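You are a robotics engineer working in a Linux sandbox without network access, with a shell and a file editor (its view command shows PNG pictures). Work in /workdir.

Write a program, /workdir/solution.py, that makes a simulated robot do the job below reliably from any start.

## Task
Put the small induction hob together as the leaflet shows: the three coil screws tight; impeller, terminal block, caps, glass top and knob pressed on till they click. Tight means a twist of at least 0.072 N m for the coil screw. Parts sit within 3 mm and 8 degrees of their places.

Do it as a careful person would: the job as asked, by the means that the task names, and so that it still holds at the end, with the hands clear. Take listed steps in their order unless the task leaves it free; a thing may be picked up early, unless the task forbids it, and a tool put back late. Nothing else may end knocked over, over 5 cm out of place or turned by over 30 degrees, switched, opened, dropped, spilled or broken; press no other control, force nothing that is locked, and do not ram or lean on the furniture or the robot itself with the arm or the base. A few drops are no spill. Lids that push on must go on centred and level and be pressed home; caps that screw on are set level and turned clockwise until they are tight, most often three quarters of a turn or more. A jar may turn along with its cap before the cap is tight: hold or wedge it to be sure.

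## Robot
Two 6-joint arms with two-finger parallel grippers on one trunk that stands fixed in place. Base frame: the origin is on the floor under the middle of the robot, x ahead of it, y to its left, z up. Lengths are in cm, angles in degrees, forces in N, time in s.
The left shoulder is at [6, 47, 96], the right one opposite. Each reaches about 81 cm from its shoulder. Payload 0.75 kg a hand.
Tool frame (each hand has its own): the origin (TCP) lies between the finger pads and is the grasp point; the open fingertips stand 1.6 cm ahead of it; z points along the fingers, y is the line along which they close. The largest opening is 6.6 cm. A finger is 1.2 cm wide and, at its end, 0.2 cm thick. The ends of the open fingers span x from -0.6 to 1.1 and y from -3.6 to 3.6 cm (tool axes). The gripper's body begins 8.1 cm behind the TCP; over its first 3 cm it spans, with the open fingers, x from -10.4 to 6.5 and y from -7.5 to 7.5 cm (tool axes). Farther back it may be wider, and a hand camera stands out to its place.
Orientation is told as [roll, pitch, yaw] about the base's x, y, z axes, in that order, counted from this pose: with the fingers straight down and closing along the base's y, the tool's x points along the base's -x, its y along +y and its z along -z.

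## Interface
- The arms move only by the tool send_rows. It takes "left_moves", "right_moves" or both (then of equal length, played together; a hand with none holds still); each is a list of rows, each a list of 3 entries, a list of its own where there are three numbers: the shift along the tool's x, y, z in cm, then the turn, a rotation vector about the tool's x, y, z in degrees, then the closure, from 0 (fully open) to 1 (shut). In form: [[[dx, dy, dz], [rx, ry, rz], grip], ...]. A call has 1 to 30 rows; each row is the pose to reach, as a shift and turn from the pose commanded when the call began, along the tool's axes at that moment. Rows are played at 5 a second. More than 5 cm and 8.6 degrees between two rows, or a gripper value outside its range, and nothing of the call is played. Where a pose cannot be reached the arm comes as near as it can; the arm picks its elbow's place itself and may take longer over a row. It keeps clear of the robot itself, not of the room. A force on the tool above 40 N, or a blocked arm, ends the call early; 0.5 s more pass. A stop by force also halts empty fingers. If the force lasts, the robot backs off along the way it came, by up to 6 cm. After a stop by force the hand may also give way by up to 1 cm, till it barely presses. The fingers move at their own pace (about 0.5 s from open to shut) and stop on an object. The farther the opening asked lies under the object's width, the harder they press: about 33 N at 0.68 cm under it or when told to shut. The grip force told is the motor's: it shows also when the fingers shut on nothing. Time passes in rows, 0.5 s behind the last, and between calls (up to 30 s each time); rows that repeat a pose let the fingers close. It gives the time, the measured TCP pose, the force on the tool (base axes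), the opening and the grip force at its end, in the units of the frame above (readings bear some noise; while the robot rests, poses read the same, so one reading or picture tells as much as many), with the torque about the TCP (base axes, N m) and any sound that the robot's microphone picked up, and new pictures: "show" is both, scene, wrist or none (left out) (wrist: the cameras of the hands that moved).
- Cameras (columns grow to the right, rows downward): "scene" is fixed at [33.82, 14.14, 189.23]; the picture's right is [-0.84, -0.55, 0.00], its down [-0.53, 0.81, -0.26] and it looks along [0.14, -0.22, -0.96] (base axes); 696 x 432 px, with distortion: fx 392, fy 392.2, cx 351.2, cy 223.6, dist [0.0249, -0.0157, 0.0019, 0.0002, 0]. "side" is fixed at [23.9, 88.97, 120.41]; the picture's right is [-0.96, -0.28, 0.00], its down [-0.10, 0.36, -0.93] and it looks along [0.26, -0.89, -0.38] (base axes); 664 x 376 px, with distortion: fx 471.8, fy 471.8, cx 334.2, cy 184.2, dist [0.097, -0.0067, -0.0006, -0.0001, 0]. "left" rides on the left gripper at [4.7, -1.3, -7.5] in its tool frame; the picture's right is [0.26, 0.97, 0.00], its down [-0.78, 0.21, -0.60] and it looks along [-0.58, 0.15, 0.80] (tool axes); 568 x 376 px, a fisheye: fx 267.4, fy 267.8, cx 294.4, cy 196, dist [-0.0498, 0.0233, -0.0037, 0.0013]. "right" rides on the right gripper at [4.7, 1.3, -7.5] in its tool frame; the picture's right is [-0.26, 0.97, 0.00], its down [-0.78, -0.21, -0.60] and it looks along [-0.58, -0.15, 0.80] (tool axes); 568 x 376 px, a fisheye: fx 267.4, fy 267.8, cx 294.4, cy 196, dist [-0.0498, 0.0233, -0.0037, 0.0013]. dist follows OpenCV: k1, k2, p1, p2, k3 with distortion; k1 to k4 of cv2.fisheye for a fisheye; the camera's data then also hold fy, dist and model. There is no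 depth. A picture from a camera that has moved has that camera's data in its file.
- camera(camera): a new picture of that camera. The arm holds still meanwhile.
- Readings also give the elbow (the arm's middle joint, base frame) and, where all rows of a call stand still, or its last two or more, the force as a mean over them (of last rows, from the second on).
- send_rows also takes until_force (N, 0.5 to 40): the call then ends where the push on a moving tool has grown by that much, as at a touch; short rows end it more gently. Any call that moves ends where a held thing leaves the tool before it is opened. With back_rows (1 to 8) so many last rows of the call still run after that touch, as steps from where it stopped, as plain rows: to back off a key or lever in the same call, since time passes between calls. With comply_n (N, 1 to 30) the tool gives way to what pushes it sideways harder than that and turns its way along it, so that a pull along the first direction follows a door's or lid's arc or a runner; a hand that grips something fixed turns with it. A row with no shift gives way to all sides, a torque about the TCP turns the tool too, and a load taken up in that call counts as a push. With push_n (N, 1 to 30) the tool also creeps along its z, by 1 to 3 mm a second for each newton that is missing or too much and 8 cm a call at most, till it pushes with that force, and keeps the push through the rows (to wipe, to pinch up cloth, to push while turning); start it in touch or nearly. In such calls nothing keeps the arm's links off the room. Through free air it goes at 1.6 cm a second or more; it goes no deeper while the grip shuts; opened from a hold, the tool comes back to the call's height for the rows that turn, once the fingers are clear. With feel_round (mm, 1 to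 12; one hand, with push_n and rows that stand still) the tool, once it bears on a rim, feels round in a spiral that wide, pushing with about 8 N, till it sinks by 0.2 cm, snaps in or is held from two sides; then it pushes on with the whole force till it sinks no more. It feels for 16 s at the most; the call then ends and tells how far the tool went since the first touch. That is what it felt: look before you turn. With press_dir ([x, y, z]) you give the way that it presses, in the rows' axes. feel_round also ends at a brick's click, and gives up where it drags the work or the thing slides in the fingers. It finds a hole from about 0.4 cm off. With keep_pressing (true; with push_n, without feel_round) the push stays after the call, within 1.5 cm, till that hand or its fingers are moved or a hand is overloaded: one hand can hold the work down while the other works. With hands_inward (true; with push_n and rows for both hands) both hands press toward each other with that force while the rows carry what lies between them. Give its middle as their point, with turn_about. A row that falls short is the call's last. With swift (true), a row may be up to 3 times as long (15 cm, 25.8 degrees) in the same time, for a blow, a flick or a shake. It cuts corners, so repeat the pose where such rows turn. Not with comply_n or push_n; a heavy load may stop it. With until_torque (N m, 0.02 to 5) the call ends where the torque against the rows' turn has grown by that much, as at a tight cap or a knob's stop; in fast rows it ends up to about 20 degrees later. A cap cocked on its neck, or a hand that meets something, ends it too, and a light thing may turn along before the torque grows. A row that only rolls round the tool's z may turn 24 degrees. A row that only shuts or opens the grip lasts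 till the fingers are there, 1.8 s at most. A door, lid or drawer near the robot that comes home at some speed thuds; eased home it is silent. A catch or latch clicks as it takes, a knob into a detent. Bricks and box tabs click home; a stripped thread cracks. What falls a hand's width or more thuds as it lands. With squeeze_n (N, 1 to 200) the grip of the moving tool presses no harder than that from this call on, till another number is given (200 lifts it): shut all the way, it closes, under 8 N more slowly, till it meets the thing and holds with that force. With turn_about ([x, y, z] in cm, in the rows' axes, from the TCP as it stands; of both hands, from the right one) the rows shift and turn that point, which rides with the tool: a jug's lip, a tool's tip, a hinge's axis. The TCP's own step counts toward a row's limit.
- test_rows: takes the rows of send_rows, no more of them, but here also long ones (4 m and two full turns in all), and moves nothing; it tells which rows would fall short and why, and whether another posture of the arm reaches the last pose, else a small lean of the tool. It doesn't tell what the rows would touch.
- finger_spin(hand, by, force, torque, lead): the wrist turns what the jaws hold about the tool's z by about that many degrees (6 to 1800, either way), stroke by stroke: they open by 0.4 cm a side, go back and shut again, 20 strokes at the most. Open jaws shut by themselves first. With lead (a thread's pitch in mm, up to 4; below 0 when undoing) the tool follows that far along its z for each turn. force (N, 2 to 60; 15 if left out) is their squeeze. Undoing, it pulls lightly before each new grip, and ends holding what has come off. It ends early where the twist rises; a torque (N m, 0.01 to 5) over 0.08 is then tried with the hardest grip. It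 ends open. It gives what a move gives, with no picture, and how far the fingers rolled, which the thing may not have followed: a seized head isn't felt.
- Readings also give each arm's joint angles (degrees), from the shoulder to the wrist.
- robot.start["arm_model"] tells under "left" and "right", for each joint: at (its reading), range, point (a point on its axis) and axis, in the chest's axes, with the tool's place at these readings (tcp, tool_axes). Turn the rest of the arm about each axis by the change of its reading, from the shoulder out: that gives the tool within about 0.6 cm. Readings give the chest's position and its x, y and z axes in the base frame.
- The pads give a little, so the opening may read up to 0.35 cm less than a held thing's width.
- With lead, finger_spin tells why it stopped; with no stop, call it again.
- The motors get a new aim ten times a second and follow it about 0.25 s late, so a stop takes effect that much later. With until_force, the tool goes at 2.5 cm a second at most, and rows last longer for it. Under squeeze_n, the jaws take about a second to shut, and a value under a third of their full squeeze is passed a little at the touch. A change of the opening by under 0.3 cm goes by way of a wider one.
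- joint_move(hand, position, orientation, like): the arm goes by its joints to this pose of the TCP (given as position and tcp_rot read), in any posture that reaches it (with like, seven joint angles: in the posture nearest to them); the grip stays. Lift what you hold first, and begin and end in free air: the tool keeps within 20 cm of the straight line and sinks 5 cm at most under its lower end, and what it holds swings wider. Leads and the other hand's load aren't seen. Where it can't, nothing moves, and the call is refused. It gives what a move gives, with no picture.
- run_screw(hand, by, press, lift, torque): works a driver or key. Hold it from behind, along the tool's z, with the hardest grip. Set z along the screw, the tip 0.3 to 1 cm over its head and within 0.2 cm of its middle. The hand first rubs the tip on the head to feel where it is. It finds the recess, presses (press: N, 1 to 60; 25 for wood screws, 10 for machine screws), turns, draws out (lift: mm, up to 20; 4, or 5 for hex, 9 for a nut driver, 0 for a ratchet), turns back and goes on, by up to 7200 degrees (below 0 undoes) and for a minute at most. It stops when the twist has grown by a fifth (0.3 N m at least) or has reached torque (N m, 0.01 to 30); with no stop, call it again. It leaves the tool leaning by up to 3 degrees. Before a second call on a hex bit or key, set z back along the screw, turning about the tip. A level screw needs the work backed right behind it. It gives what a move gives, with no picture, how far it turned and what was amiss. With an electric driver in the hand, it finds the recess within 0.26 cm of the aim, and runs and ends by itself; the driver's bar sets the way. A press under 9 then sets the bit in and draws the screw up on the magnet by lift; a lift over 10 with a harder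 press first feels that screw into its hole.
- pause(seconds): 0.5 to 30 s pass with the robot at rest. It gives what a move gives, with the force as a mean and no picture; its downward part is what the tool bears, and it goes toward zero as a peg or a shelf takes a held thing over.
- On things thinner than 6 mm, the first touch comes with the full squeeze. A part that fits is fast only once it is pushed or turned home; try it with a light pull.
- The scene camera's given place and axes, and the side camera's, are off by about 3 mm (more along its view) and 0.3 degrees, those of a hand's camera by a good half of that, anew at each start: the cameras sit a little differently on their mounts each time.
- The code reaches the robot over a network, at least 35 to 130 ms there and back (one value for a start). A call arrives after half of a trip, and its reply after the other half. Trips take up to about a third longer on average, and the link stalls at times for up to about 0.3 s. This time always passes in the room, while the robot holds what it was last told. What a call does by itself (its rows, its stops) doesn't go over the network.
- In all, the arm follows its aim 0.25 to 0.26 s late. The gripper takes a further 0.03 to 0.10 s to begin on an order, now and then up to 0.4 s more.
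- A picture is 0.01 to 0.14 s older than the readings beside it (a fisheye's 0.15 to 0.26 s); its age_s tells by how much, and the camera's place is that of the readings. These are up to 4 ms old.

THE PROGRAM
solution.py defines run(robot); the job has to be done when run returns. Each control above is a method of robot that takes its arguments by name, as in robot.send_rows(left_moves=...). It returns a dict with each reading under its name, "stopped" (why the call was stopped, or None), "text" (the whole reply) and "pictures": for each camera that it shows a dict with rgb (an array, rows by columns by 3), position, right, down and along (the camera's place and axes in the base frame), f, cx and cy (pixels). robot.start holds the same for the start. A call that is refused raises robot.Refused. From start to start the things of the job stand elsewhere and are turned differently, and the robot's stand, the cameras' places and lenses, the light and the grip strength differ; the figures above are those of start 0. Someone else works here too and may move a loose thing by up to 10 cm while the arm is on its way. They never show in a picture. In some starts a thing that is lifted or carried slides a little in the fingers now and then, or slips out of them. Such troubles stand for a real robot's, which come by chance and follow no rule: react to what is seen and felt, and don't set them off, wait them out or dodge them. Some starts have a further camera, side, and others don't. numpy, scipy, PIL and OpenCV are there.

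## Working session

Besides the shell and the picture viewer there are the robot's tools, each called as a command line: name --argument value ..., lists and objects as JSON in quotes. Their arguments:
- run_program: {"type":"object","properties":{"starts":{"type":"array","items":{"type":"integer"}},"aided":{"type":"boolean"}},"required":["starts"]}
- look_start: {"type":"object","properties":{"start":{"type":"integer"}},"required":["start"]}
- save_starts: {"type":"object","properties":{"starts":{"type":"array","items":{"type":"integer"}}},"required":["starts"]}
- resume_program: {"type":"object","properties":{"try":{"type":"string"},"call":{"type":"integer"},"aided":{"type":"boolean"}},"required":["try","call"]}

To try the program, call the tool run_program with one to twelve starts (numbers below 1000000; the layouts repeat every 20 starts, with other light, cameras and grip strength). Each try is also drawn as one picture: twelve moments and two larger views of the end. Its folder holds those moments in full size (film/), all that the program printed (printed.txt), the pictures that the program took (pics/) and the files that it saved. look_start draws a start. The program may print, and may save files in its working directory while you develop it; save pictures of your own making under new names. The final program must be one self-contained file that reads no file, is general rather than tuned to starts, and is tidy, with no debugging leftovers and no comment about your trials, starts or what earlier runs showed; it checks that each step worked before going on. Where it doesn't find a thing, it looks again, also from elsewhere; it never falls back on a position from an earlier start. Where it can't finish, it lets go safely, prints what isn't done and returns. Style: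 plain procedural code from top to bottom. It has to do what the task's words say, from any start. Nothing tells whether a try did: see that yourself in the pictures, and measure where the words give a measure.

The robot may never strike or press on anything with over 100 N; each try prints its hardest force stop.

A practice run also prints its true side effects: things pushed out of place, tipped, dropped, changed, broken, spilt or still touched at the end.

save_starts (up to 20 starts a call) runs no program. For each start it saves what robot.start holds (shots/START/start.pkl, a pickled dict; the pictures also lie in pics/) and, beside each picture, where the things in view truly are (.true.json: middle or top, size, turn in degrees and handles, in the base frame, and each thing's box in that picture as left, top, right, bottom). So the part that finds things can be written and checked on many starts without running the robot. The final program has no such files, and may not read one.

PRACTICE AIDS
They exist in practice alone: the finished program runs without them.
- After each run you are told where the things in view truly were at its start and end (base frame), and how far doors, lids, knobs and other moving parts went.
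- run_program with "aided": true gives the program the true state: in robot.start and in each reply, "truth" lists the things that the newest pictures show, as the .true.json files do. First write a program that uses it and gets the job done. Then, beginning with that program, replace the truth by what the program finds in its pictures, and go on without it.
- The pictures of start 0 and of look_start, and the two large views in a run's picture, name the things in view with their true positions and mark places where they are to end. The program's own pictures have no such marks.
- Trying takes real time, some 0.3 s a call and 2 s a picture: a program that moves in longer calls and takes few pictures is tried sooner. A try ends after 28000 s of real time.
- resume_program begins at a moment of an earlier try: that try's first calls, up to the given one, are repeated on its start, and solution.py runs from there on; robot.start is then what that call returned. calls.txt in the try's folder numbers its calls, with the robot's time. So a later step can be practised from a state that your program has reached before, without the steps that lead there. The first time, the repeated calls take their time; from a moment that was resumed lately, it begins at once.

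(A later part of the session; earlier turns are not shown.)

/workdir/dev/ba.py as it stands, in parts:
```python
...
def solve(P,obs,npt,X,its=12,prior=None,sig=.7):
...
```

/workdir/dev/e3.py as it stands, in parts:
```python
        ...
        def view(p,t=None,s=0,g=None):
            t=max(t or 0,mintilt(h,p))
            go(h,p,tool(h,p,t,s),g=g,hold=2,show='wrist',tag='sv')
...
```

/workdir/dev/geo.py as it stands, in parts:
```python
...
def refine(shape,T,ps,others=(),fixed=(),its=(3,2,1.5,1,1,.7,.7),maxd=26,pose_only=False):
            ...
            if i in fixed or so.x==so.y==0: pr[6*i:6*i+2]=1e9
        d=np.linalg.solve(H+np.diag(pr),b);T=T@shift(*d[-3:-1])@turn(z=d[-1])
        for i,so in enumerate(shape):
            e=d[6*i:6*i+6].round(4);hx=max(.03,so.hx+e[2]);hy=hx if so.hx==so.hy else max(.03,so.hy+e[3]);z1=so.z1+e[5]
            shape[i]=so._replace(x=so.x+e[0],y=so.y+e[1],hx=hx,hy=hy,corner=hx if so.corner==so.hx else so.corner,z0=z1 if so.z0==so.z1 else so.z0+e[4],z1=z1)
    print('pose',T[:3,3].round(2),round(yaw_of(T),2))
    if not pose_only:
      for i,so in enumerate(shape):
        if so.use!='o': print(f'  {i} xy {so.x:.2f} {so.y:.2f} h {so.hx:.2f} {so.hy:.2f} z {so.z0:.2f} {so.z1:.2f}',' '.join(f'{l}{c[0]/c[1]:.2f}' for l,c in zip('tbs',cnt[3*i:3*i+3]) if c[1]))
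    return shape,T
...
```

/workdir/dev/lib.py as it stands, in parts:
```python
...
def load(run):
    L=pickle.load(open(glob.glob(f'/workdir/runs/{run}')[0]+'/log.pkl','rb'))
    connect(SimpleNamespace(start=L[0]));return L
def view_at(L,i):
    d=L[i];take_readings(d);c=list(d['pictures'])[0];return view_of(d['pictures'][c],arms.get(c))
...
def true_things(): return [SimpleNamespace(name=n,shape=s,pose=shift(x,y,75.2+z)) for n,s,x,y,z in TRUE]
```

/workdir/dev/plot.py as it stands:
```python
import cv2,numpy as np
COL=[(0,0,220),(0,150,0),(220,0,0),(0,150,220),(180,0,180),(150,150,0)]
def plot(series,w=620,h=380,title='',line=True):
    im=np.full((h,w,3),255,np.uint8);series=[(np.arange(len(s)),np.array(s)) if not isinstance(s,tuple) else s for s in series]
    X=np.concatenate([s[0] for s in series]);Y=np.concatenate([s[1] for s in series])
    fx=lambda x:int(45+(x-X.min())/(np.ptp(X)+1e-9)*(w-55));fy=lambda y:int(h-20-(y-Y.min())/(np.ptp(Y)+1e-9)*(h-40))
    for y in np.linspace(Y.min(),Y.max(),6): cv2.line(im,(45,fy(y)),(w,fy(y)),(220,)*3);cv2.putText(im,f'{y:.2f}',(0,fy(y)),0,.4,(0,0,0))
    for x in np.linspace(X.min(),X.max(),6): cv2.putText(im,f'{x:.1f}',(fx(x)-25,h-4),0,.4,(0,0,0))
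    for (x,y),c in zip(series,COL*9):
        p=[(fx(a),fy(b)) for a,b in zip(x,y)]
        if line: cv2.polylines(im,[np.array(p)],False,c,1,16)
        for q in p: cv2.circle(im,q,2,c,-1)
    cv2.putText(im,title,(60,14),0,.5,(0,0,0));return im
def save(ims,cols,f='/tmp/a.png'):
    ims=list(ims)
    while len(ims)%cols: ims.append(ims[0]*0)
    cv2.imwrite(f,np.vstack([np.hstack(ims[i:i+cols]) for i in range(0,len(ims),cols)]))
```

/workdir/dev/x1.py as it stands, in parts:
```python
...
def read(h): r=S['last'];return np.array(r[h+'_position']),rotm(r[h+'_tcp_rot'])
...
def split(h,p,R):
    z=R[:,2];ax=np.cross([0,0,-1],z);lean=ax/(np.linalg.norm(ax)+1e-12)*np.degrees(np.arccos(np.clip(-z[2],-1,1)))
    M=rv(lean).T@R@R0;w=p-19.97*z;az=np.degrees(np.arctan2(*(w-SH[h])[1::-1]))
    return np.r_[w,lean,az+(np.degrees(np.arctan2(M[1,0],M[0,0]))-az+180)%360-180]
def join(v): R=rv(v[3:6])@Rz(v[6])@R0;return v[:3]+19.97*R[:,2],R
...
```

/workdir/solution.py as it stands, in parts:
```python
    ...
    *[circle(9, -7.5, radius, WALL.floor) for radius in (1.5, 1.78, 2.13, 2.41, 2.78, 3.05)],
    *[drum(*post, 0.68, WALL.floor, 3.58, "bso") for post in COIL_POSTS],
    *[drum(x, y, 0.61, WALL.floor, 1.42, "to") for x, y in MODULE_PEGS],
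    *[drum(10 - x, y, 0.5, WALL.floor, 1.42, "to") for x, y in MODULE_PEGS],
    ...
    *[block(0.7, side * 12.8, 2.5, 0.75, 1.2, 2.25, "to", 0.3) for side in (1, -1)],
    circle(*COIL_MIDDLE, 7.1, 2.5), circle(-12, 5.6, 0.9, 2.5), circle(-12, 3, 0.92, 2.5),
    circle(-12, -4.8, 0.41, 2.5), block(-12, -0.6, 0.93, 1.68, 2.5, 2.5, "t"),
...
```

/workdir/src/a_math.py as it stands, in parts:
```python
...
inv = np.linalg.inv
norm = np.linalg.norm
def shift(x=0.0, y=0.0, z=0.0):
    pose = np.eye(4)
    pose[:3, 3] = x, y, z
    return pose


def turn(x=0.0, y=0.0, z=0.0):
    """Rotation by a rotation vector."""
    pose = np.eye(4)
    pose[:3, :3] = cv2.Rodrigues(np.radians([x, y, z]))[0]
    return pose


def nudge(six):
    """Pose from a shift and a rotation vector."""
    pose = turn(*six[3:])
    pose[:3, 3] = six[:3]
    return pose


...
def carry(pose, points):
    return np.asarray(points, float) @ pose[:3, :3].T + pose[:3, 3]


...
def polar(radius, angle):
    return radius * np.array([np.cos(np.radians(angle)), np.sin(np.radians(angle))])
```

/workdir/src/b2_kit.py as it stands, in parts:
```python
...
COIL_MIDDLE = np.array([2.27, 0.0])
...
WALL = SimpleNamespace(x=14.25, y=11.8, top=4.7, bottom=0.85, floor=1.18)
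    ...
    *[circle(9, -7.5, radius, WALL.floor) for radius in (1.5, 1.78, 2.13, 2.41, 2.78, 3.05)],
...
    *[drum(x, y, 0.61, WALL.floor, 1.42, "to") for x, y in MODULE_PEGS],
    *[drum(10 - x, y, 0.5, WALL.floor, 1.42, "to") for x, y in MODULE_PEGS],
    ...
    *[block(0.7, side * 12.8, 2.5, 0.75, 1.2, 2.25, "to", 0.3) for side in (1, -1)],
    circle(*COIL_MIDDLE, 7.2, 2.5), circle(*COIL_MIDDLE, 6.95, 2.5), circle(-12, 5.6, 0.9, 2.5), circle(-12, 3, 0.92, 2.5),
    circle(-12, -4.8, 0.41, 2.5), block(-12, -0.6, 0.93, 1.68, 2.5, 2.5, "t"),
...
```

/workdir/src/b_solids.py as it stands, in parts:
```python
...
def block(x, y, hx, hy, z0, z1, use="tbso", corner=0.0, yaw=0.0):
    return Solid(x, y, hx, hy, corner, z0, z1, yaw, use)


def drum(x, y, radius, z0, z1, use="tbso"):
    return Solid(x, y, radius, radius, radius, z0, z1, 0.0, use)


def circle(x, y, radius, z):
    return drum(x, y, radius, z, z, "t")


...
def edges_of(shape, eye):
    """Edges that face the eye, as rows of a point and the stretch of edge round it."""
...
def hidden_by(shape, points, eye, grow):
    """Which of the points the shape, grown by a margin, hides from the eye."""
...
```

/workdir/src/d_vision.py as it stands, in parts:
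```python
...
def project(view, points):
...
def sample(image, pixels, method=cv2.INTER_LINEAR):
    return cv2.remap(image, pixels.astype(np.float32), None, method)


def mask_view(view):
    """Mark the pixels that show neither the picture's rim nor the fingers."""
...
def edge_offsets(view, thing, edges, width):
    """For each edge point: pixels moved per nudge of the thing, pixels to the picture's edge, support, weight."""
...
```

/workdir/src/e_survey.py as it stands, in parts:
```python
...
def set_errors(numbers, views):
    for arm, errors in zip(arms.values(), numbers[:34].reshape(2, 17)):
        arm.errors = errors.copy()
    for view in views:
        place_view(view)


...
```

View /tmp/a.png

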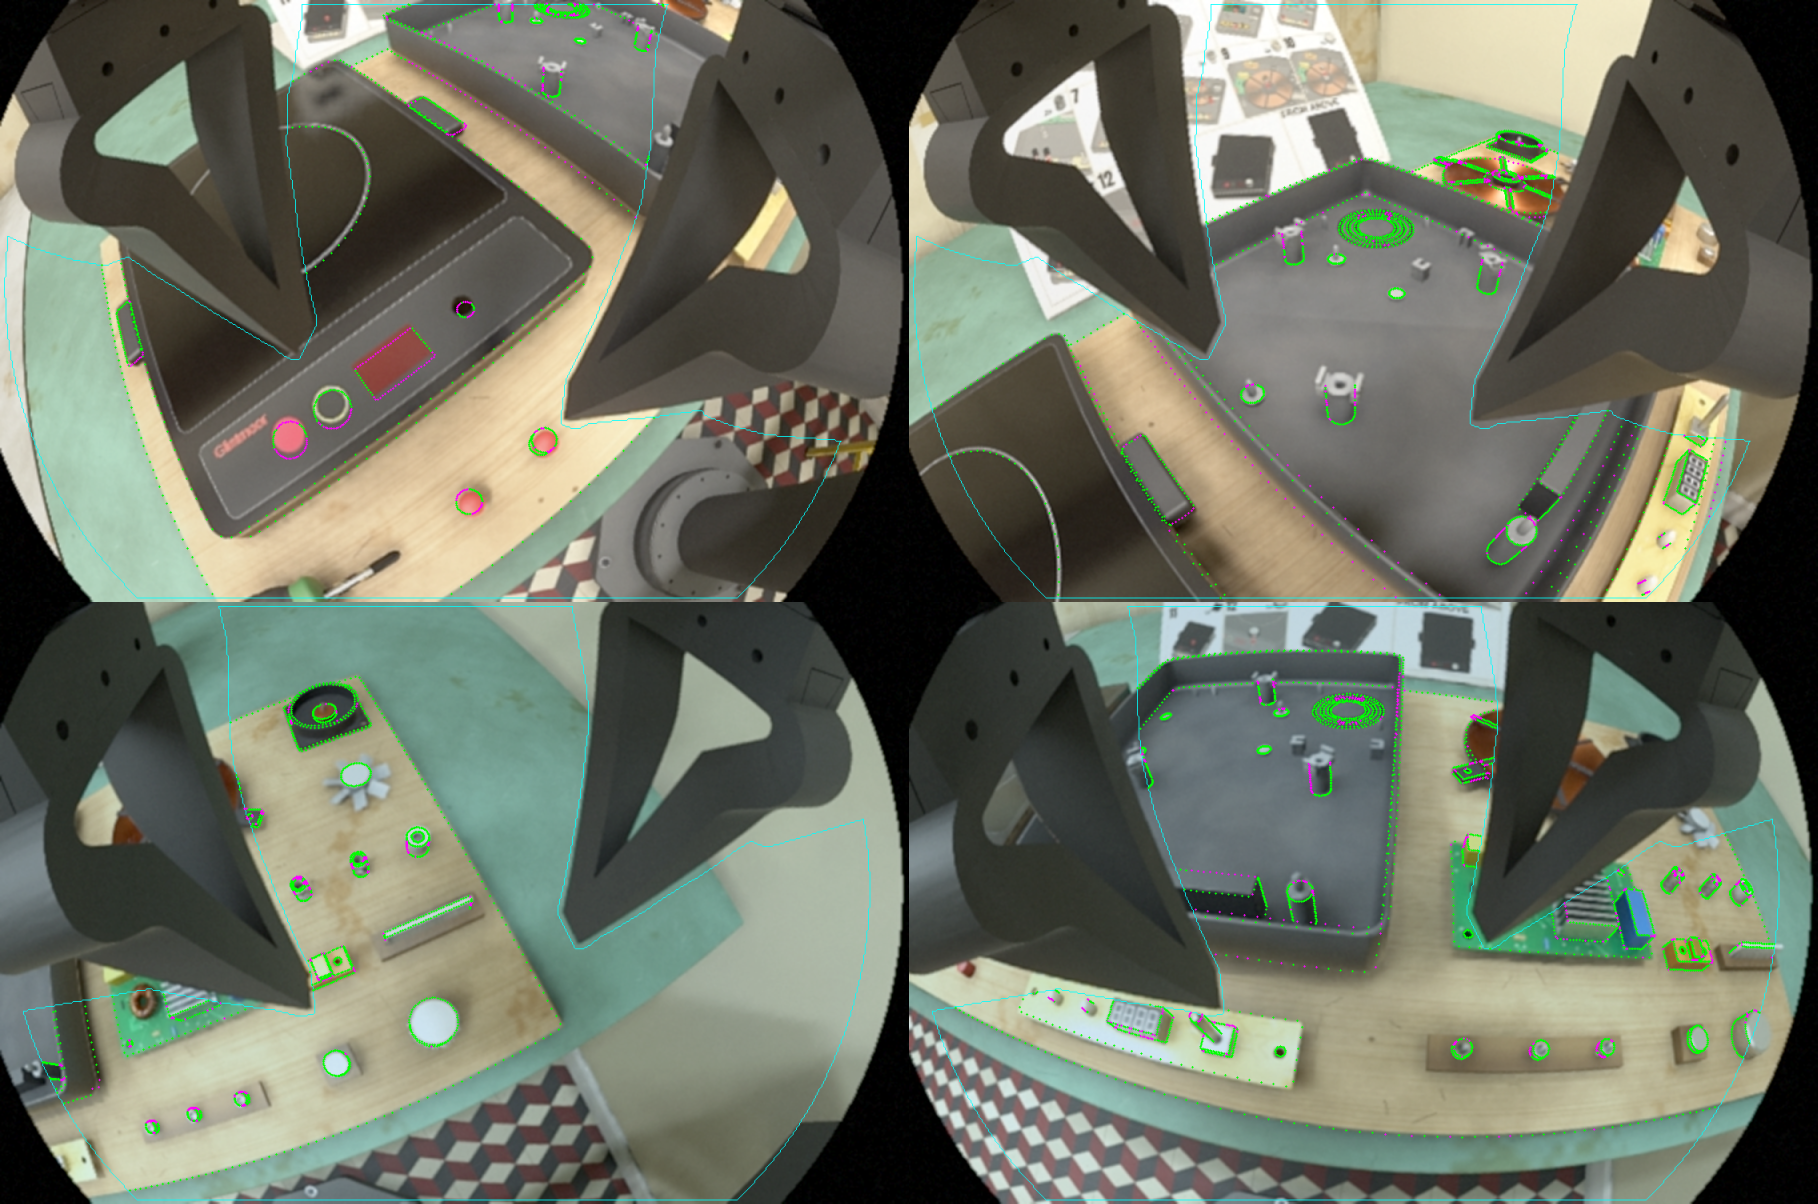

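```bash
cd /workdir && cat > dev/shapefit.py <<'E'
# joint fit of camera poses and solids' sizes. scenes: list of (view, things); kinds: name -> shape list (changed in place)
def tagged(view,thing,others):
    eye=carry(inv(thing.pose),view.pose[:3,3]);R=[]
    for i,so in enumerate(thing.shape):
        for k,l in enumerate('tbs'):
            if l in so.use:
                e=edges_of([so._replace(use=l)],eye);R.append(np.c_[e,np.full(len(e),3*i+k)])
    E=np.vstack(R);W=carry(thing.pose,E[:,:3])
    E=E[(sample(view.free,project(view,W[None]))[0]>.9)&(norm(W-view.pose[:3,3],axis=1)<42)];E=E[~hidden_by(thing.shape,E[:,:3],eye,-.03)]
    for o in others:
        if o is not thing: T=inv(o.pose)@thing.pose;E=E[~hidden_by(o.shape,carry(T,E[:,:3]),carry(T,eye),-.03)]
    return E
def shapefit(scenes,kinds,widths=(2.5,2,1.5,1.5,1.2,1,1,1),free=(),stiff=100.,show=None):
    off={};n=6*len(scenes)
    for k,s in kinds.items(): off[k]=n;n+=6*len(s)
    for w in widths:
        H=np.zeros((n,n));b=np.zeros(n);cnt={k:np.zeros((3*len(s),2)) for k,s in kinds.items()}
        for vi,(v,T) in enumerate(scenes):
            for t in T:
                E=tagged(v,t,[o for o in T if len(o.shape)>6])
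                if not len(E): continue
                J,r,sup,wt=edge_offsets(v,t,E[:,:6],w);idx=E[:,6].astype(int);np.add.at(cnt[t.name],idx,np.c_[sup*wt,wt])
                Jw=J[:,:3]@t.pose[:3,:3].T;A=np.zeros((len(E),6+6*len(t.shape)))
                A[:,:6]=-np.c_[Jw,np.radians(np.cross(carry(t.pose,E[:,:3])-v.pose[:3,3],Jw))]
                for i,so in enumerate(t.shape):
                    k=idx//3==i;sp=turn(z=so.yaw)[:2,:2];loc=(E[k,:2]-(so.x,so.y))@sp/(so.hx,so.hy);Jl=J[k,:2]@sp*loc
                    if so.hx==so.hy: Jl=np.c_[Jl.sum(1),0*Jl[:,0]]
                    A[k,6+6*i:12+6*i]=np.c_[J[k,:2],Jl,J[k,2]*(idx[k]%3==1),J[k,2]*(idx[k]%3==0)]
                ww=wt*sup/(sup+.3)/(.5+w)**2;c=np.r_[6*vi+np.arange(6),off[t.name]+np.arange(6*len(t.shape))]
                H[np.ix_(c,c)]+=A.T@(A*ww[:,None]);b[c]+=A.T@(ww*r)
        pr=np.r_[np.full(6*len(scenes),1.),np.full(n-6*len(scenes),stiff)]
        for k,s in kinds.items():
            for i,so in enumerate(s):
                if so.x==so.y==0 and k not in free: pr[off[k]+6*i:off[k]+6*i+2]=1e9
                if so.z0==0: pr[off[k]+6*i+4]=1e9
                if so.z1==0: pr[off[k]+6*i+5]=1e9
        d=np.linalg.solve(H+np.diag(pr),b)
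        for vi,(v,T) in enumerate(scenes): p=v.pose[:3,3].copy();v.pose=shift(*p)@nudge(d[6*vi:6*vi+6])@shift(*-p)@v.pose
        for k,s in kinds.items():
            for i,so in enumerate(s):
                e=d[off[k]+6*i:off[k]+6*i+6].round(4);hx=max(.03,so.hx+e[2]);hy=hx if so.hx==so.hy else max(.03,so.hy+e[3]);z1=so.z1+e[5]
                s[i]=so._replace(x=so.x+e[0],y=so.y+e[1],hx=hx,hy=hy,corner=hx if so.corner==so.hx else so.corner,z0=z1 if so.z0==so.z1 else so.z0+e[4],z1=z1)
    for k,s in kinds.items():
        if show and k not in show: continue
        print(k)
        for i,so in enumerate(s):
            if so.use!='o': print(f'  {i} {so.x:.2f} {so.y:.2f} h {so.hx:.2f}'+(f' {so.hy:.2f}' if so.hx!=so.hy else '')+' z'+(f' {so.z0:.2f}' if 'b' in so.use else '')+f' {so.z1:.2f}',' '.join(f'{l}{100*c[0]/c[1]:.0f}' for l,c in zip('tbs',cnt[k][3*i:3*i+3]) if c[1]))
E
python - <<'E'
s=open('/workdir/src/b2_kit.py').read()
s=s.replace('''    *[drum(*post, 0.68, WALL.floor, 3.58, "bso") for post in COIL_POSTS],
''','''    *[drum(*post, 0.65, WALL.floor, 3.58) for post in COIL_POSTS],
    *[circle(*post, 0.22, 3.58) for post in COIL_POSTS],
    *[block(*(post + polar(0.92, angle + side)), 0.52, 0.12, 3.4, 4.2, "to", yaw=angle)
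      for post, angle in zip(COIL_POSTS, COIL_ANGLES) for side in (90, -90)],
    *[block(2.3, -7.5 + side * 2.9, 0.52, 0.47, WALL.floor, 2.35) for side in (1, -1)],
    *[drum(x, y, 0.2, 1.2, 1.9, "so") for x, y in ((12, -4.5), (6, -10.5), (11.85, 8.1), (11.85, 5.9))],
''').replace("circle(*COIL_MIDDLE, 7.1, 2.5),","circle(*COIL_MIDDLE, 7.2, 2.5), circle(*COIL_MIDDLE, 6.95, 2.5),")
open('/workdir/src/b2_kit.py','w').write(s)
E
cat > /tmp/t4.py <<'E'
exec(open('/workdir/dev/lib.py').read());exec(open('/workdir/dev/shapefit.py').read())
SC=[];T=true_things();ST='0 2 10 18 33 1'.split()
for st in ST:
    L=load('016_start'+st);V=[view_at(L,i) for i,d in enumerate(L) if i and d['pictures']][1:];n,P=pickle.load(open(f'/tmp/true{st}.pkl','rb'));set_errors(n,V)
    for v,p in zip(V,P): mask_view(v);v.pose=p;SC.append((v,T))
shapefit(SC,{t.name:t.shape for t in T},free=('board','base','glass','knob'),widths=(3,2.5,2,2,1.5,1.5,1.2,1,1,1))
pickle.dump([(ST[i//12],v.arm.name,v.q,v.pose,v.arm.mount) for i,(v,_) in enumerate(SC)],open('/tmp/poses.pkl','wb'))
E
time python /tmp/t4.py
```

```text
board
  0 0.17 0.02 h 18.96 44.98 z 0.00 t97
base
  0 -0.00 -0.03 h 14.29 11.95 z 1.20 4.75 t90 b77
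  1 -0.02 -0.01 h 14.28 11.96 z 4.75 t90
  2 0.34 0.00 h 14.11 11.95 z 1.04 t76
  7 9.11 -7.53 h 1.43 z 1.27 t96
  8 8.84 -7.47 h 1.51 z 1.39 t88
  9 8.92 -7.40 h 1.95 z 1.16 t77
  10 9.30 -7.51 h 2.59 z 0.90 
  11 9.45 -7.66 h 3.06 z 1.08 t89
  12 9.30 -7.58 h 3.10 z 1.16 t90
  13 10.49 -0.07 h 0.64 z 1.21 3.62 t79 b74 s52
  14 -1.49 6.93 h 0.65 z 1.18 3.60 t83 b53 s49
  15 -1.51 -6.97 h 0.64 z 1.21 3.60 t81 b86 s54
  16 10.42 -0.03 h 0.71 z 3.65 t85
  17 -1.53 6.97 h 0.22 z 3.55 
  18 -1.85 -7.04 h 0.49 z 3.74 t53
  19 10.56 0.83 h 0.53 0.03 z 3.90 t68
  20 10.35 -1.12 h 0.51 0.03 z 4.06 t72
  21 -2.34 6.41 h 0.56 0.03 z 3.95 t74
  22 -0.60 7.21 h 0.49 0.03 z 3.78 t70
  23 -0.67 -7.46 h 0.53 0.03 z 4.08 t74
  24 -2.39 -6.44 h 0.49 0.03 z 3.98 t74
  25 2.49 -4.62 h 0.50 0.44 z 1.24 2.36 t75 b65 s60
  26 2.44 -10.45 h 0.49 0.42 z 1.29 2.42 t70 b61 s52
  27 11.68 -4.75 h 0.04 z 1.90 s45
  28 6.04 -10.46 h 0.03 z 1.90 s79
  29 12.06 8.30 h 0.03 z 1.90 s65
  30 12.15 6.08 h 0.03 z 1.90 s61
  31 7.98 -1.93 h 0.60 z 1.45 t81
  32 2.41 9.48 h 0.59 z 1.46 t75
  33 2.39 -1.92 h 0.48 z 1.46 t97
  34 7.98 9.45 h 0.49 z 1.49 t97
  35 -11.77 7.67 h 0.60 z 1.08 3.84 t80 b72 s59
  36 -11.82 -7.68 h 0.60 z 1.06 3.86 t80 b90 s80
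  37 -11.81 -0.01 h 0.58 5.46 z 1.11 3.87 t79 b86 s85
glass
  0 0.17 0.00 h 14.46 12.01 z 0.68 2.58 t91 b91
  1 1.07 12.89 h 2.47 0.67 z 2.38 t89
  2 1.26 -12.87 h 2.39 0.70 z 2.33 t89
  3 2.68 -0.03 h 7.13 z 2.56 t88
  4 2.68 -0.03 h 7.13 z 2.57 t89
  5 -11.61 5.52 h 0.86 z 2.57 t99
  6 -11.64 2.92 h 0.79 z 2.59 t87
  7 -11.60 -4.80 h 0.50 z 2.57 t95
  8 -11.61 -0.60 h 0.96 1.69 z 2.57 t89
coil
  0 0.00 0.00 h 6.73 z 0.00 0.50 t76 b62
  1 0.00 0.00 h 2.32 z 0.42 
  2 0.00 0.00 h 1.51 z 1.17 t88
  3 0.00 0.00 h 0.87 z 1.05 
  4 7.83 -0.03 h 1.33 0.72 z 0.00 0.16 t78 b79
  5 -3.77 6.72 h 1.21 0.71 z 0.00 0.18 t78 b71
  6 -3.83 -6.69 h 1.21 0.71 z 0.00 0.31 t81 b76
  7 7.94 -0.13 h 0.46 z 0.62 t40
  8 -3.85 6.99 h 0.16 z 0.35 t55
  9 -3.99 -6.95 h 0.27 z 0.35 t80
  10 4.62 -0.02 h 2.74 0.27 z 0.77 t72
  11 2.24 3.82 h 2.23 0.30 z 0.76 t84
  12 -2.14 3.71 h 2.54 0.25 z 0.82 t80
  13 -4.41 0.00 h 2.62 0.26 z 0.78 t80
  14 -2.22 -3.91 h 2.31 0.28 z 0.76 t87
  15 2.17 -3.71 h 2.52 0.26 z 0.76 t75
module
  0 0.00 0.00 h 3.61 6.51 z 0.11 t95
  1 -0.50 -1.19 h 2.11 1.71 z 0.36 1.85 t58 b72 s72
  2 -1.40 -4.98 h 1.59 0.68 z 0.17 1.63 t90 b64 s75
  3 2.37 4.39 h 0.59 1.40 z 0.22 1.58 t88 b84 s58
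  5 2.81 -5.69 h 0.26 z 0.10 t91
  6 -2.81 5.73 h 0.26 z 0.17 t88
strip
  0 0.00 0.00 h 1.62 8.51 z 0.09 t95
  1 0.00 -0.59 h 0.71 1.46 z 0.09 1.36 t84 b85 s81
  2 -0.01 -4.76 h 0.68 0.67 z 0.51 0.66 t77 b69 s50
  3 0.00 -4.77 h 0.27 z 3.96 t30 s84
  4 -0.02 5.50 h 0.35 z 0.90 s55
  5 -0.01 2.90 h 0.35 z 0.90 s63
  6 -0.02 7.71 h 0.25 z 0.17 t98
  7 -0.02 -7.70 h 0.24 z 0.17 t98
fan
  0 0.00 0.00 h 3.52 z 0.00 0.03 t95 b98
  1 0.00 0.00 h 1.09 z 0.65 0.68 t93 b97
  2 0.00 0.00 h 3.27 z 1.61 
  3 0.00 0.00 h 3.18 z 1.63 
impeller
  0 0.00 0.00 h 1.17 z 1.24 t91
terminal
  0 0.00 0.00 h 0.82 1.80 z 0.00 1.19 t79 b89 s71
  1 0.00 0.00 h 0.67 0.51 z 1.40 1.63 t73 b71 s56
  2 0.00 1.10 h 0.25 z 1.14 
  3 -0.01 -1.11 h 0.25 z 1.19 t93
baffle
  0 0.00 0.00 h 0.03 3.10 z 2.61 t88 s65
holder
  0 0.00 0.00 h 0.80 z 0.00 1.47 t97 b80 s63
  1 0.00 0.00 h 0.46 z 1.36 
sensor
  0 0.00 0.00 h 0.75 z 1.18 1.24 t94 b95
knob
  0 0.01 -0.04 h 1.37 z 0.00 1.41 t89 b50 s77
spring
  0 0.00 0.00 h 0.53 z 0.00 1.60 t65 b74 s72
  1 0.00 0.00 h 0.48 z 1.64 t67
screw
  0 0.00 0.00 h 0.39 z 1.11 1.14 t86 b87
cap
  0 0.00 0.00 h 0.59 z 0.00 1.04 t91 b96 s96
real	0m55.446s
user	1m47.904s
sys	0m0.695s
```

```bash
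cd /workdir && ls -la . src dev
```

```text
.:
total 76
drwxr-xr-x  8 agent agent  4096 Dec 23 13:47 .
drwxr-xr-x 22 root  root   4096 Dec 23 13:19 ..
drwxr-xr-x  2 agent agent  4096 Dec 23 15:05 dev
drwxr-xr-x  2 agent agent  4096 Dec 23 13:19 pics
drwxr-xr-x 22 agent agent  4096 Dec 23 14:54 runs
drwxr-xr-x 22 agent agent  4096 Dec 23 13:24 shots
-rw-r--r--  1 agent agent 36967 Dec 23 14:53 solution.py
drwxr-xr-x  2 agent agent  4096 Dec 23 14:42 src
drwxr-xr-x  3 agent agent  4096 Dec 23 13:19 start0

dev:
total 572
drwxr-xr-x 2 agent agent   4096 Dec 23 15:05 .
drwxr-xr-x 8 agent agent   4096 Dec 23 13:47 ..
-rw-r--r-- 1 agent agent   4766 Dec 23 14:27 b_old.py
-rw-r--r-- 1 agent agent   5624 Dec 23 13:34 ba.py
-rw-r--r-- 1 agent agent    469 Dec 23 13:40 cal17.pkl
-rw-r--r-- 1 agent agent    469 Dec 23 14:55 cals0.pkl
-rw-r--r-- 1 agent agent    469 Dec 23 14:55 cals1.pkl
-rw-r--r-- 1 agent agent    469 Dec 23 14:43 cals10.pkl
-rw-r--r-- 1 agent agent    469 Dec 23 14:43 cals18.pkl
-rw-r--r-- 1 agent agent   1799 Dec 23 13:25 cam.py
-rw-r--r-- 1 agent agent    844 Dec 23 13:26 e1.py
-rw-r--r-- 1 agent agent   1224 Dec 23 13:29 e2.py
-rw-r--r-- 1 agent agent   1450 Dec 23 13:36 e3.py
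-rw-r--r-- 1 agent agent    647 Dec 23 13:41 e4.py
-rw-r--r-- 1 agent agent    454 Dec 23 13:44 e5.py
-rw-r--r-- 1 agent agent    537 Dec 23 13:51 e6.py
-rw-r--r-- 1 agent agent   1408 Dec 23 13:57 e7.py
-rw-r--r-- 1 agent agent   1008 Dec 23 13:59 e8.py
-rw-r--r-- 1 agent agent   1102 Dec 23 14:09 e9.py
-rw-r--r-- 1 agent agent   3189 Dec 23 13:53 fing.py
-rw-r--r-- 1 agent agent    837 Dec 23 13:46 g17.py
-rw-r--r-- 1 agent agent   4150 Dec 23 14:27 geo.py
-rw-r--r-- 1 agent agent   1625 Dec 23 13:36 kba.py
-rw-r--r-- 1 agent agent   2939 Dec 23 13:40 kba2.py
-rw-r--r-- 1 agent agent   1281 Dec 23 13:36 kin.py
-rw-r--r-- 1 agent agent   1884 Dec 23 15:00 lib.py
-rw-r--r-- 1 agent agent 427365 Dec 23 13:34 masks.pkl
-rw-r--r-- 1 agent agent    682 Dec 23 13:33 mont.py
-rw-r--r-- 1 agent agent    940 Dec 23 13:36 orth.py
-rw-r--r-- 1 agent agent   1149 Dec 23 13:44 plot.py
-rw-r--r-- 1 agent agent   3260 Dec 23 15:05 shapefit.py
-rw-r--r-- 1 agent agent   2182 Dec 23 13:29 x0.py
-rw-r--r-- 1 agent agent   4278 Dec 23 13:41 x1.py
-rw-r--r-- 1 agent agent   1797 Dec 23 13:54 x2.py
-rw-r--r-- 1 agent agent   1430 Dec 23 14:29 x3.py

src:
total 56
drwxr-xr-x 2 agent agent  4096 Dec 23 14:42 .
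drwxr-xr-x 8 agent agent  4096 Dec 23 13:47 ..
-rw-r--r-- 1 agent agent  1630 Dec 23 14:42 a_math.py
-rw-r--r-- 1 agent agent  4055 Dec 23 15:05 b2_kit.py
-rw-r--r-- 1 agent agent  5387 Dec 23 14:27 b_solids.py
-rw-r--r-- 1 agent agent  8327 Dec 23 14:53 c_arm.py
-rw-r--r-- 1 agent agent 11420 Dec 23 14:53 d_vision.py
-rw-r--r-- 1 agent agent  5444 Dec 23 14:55 e_survey.py
```

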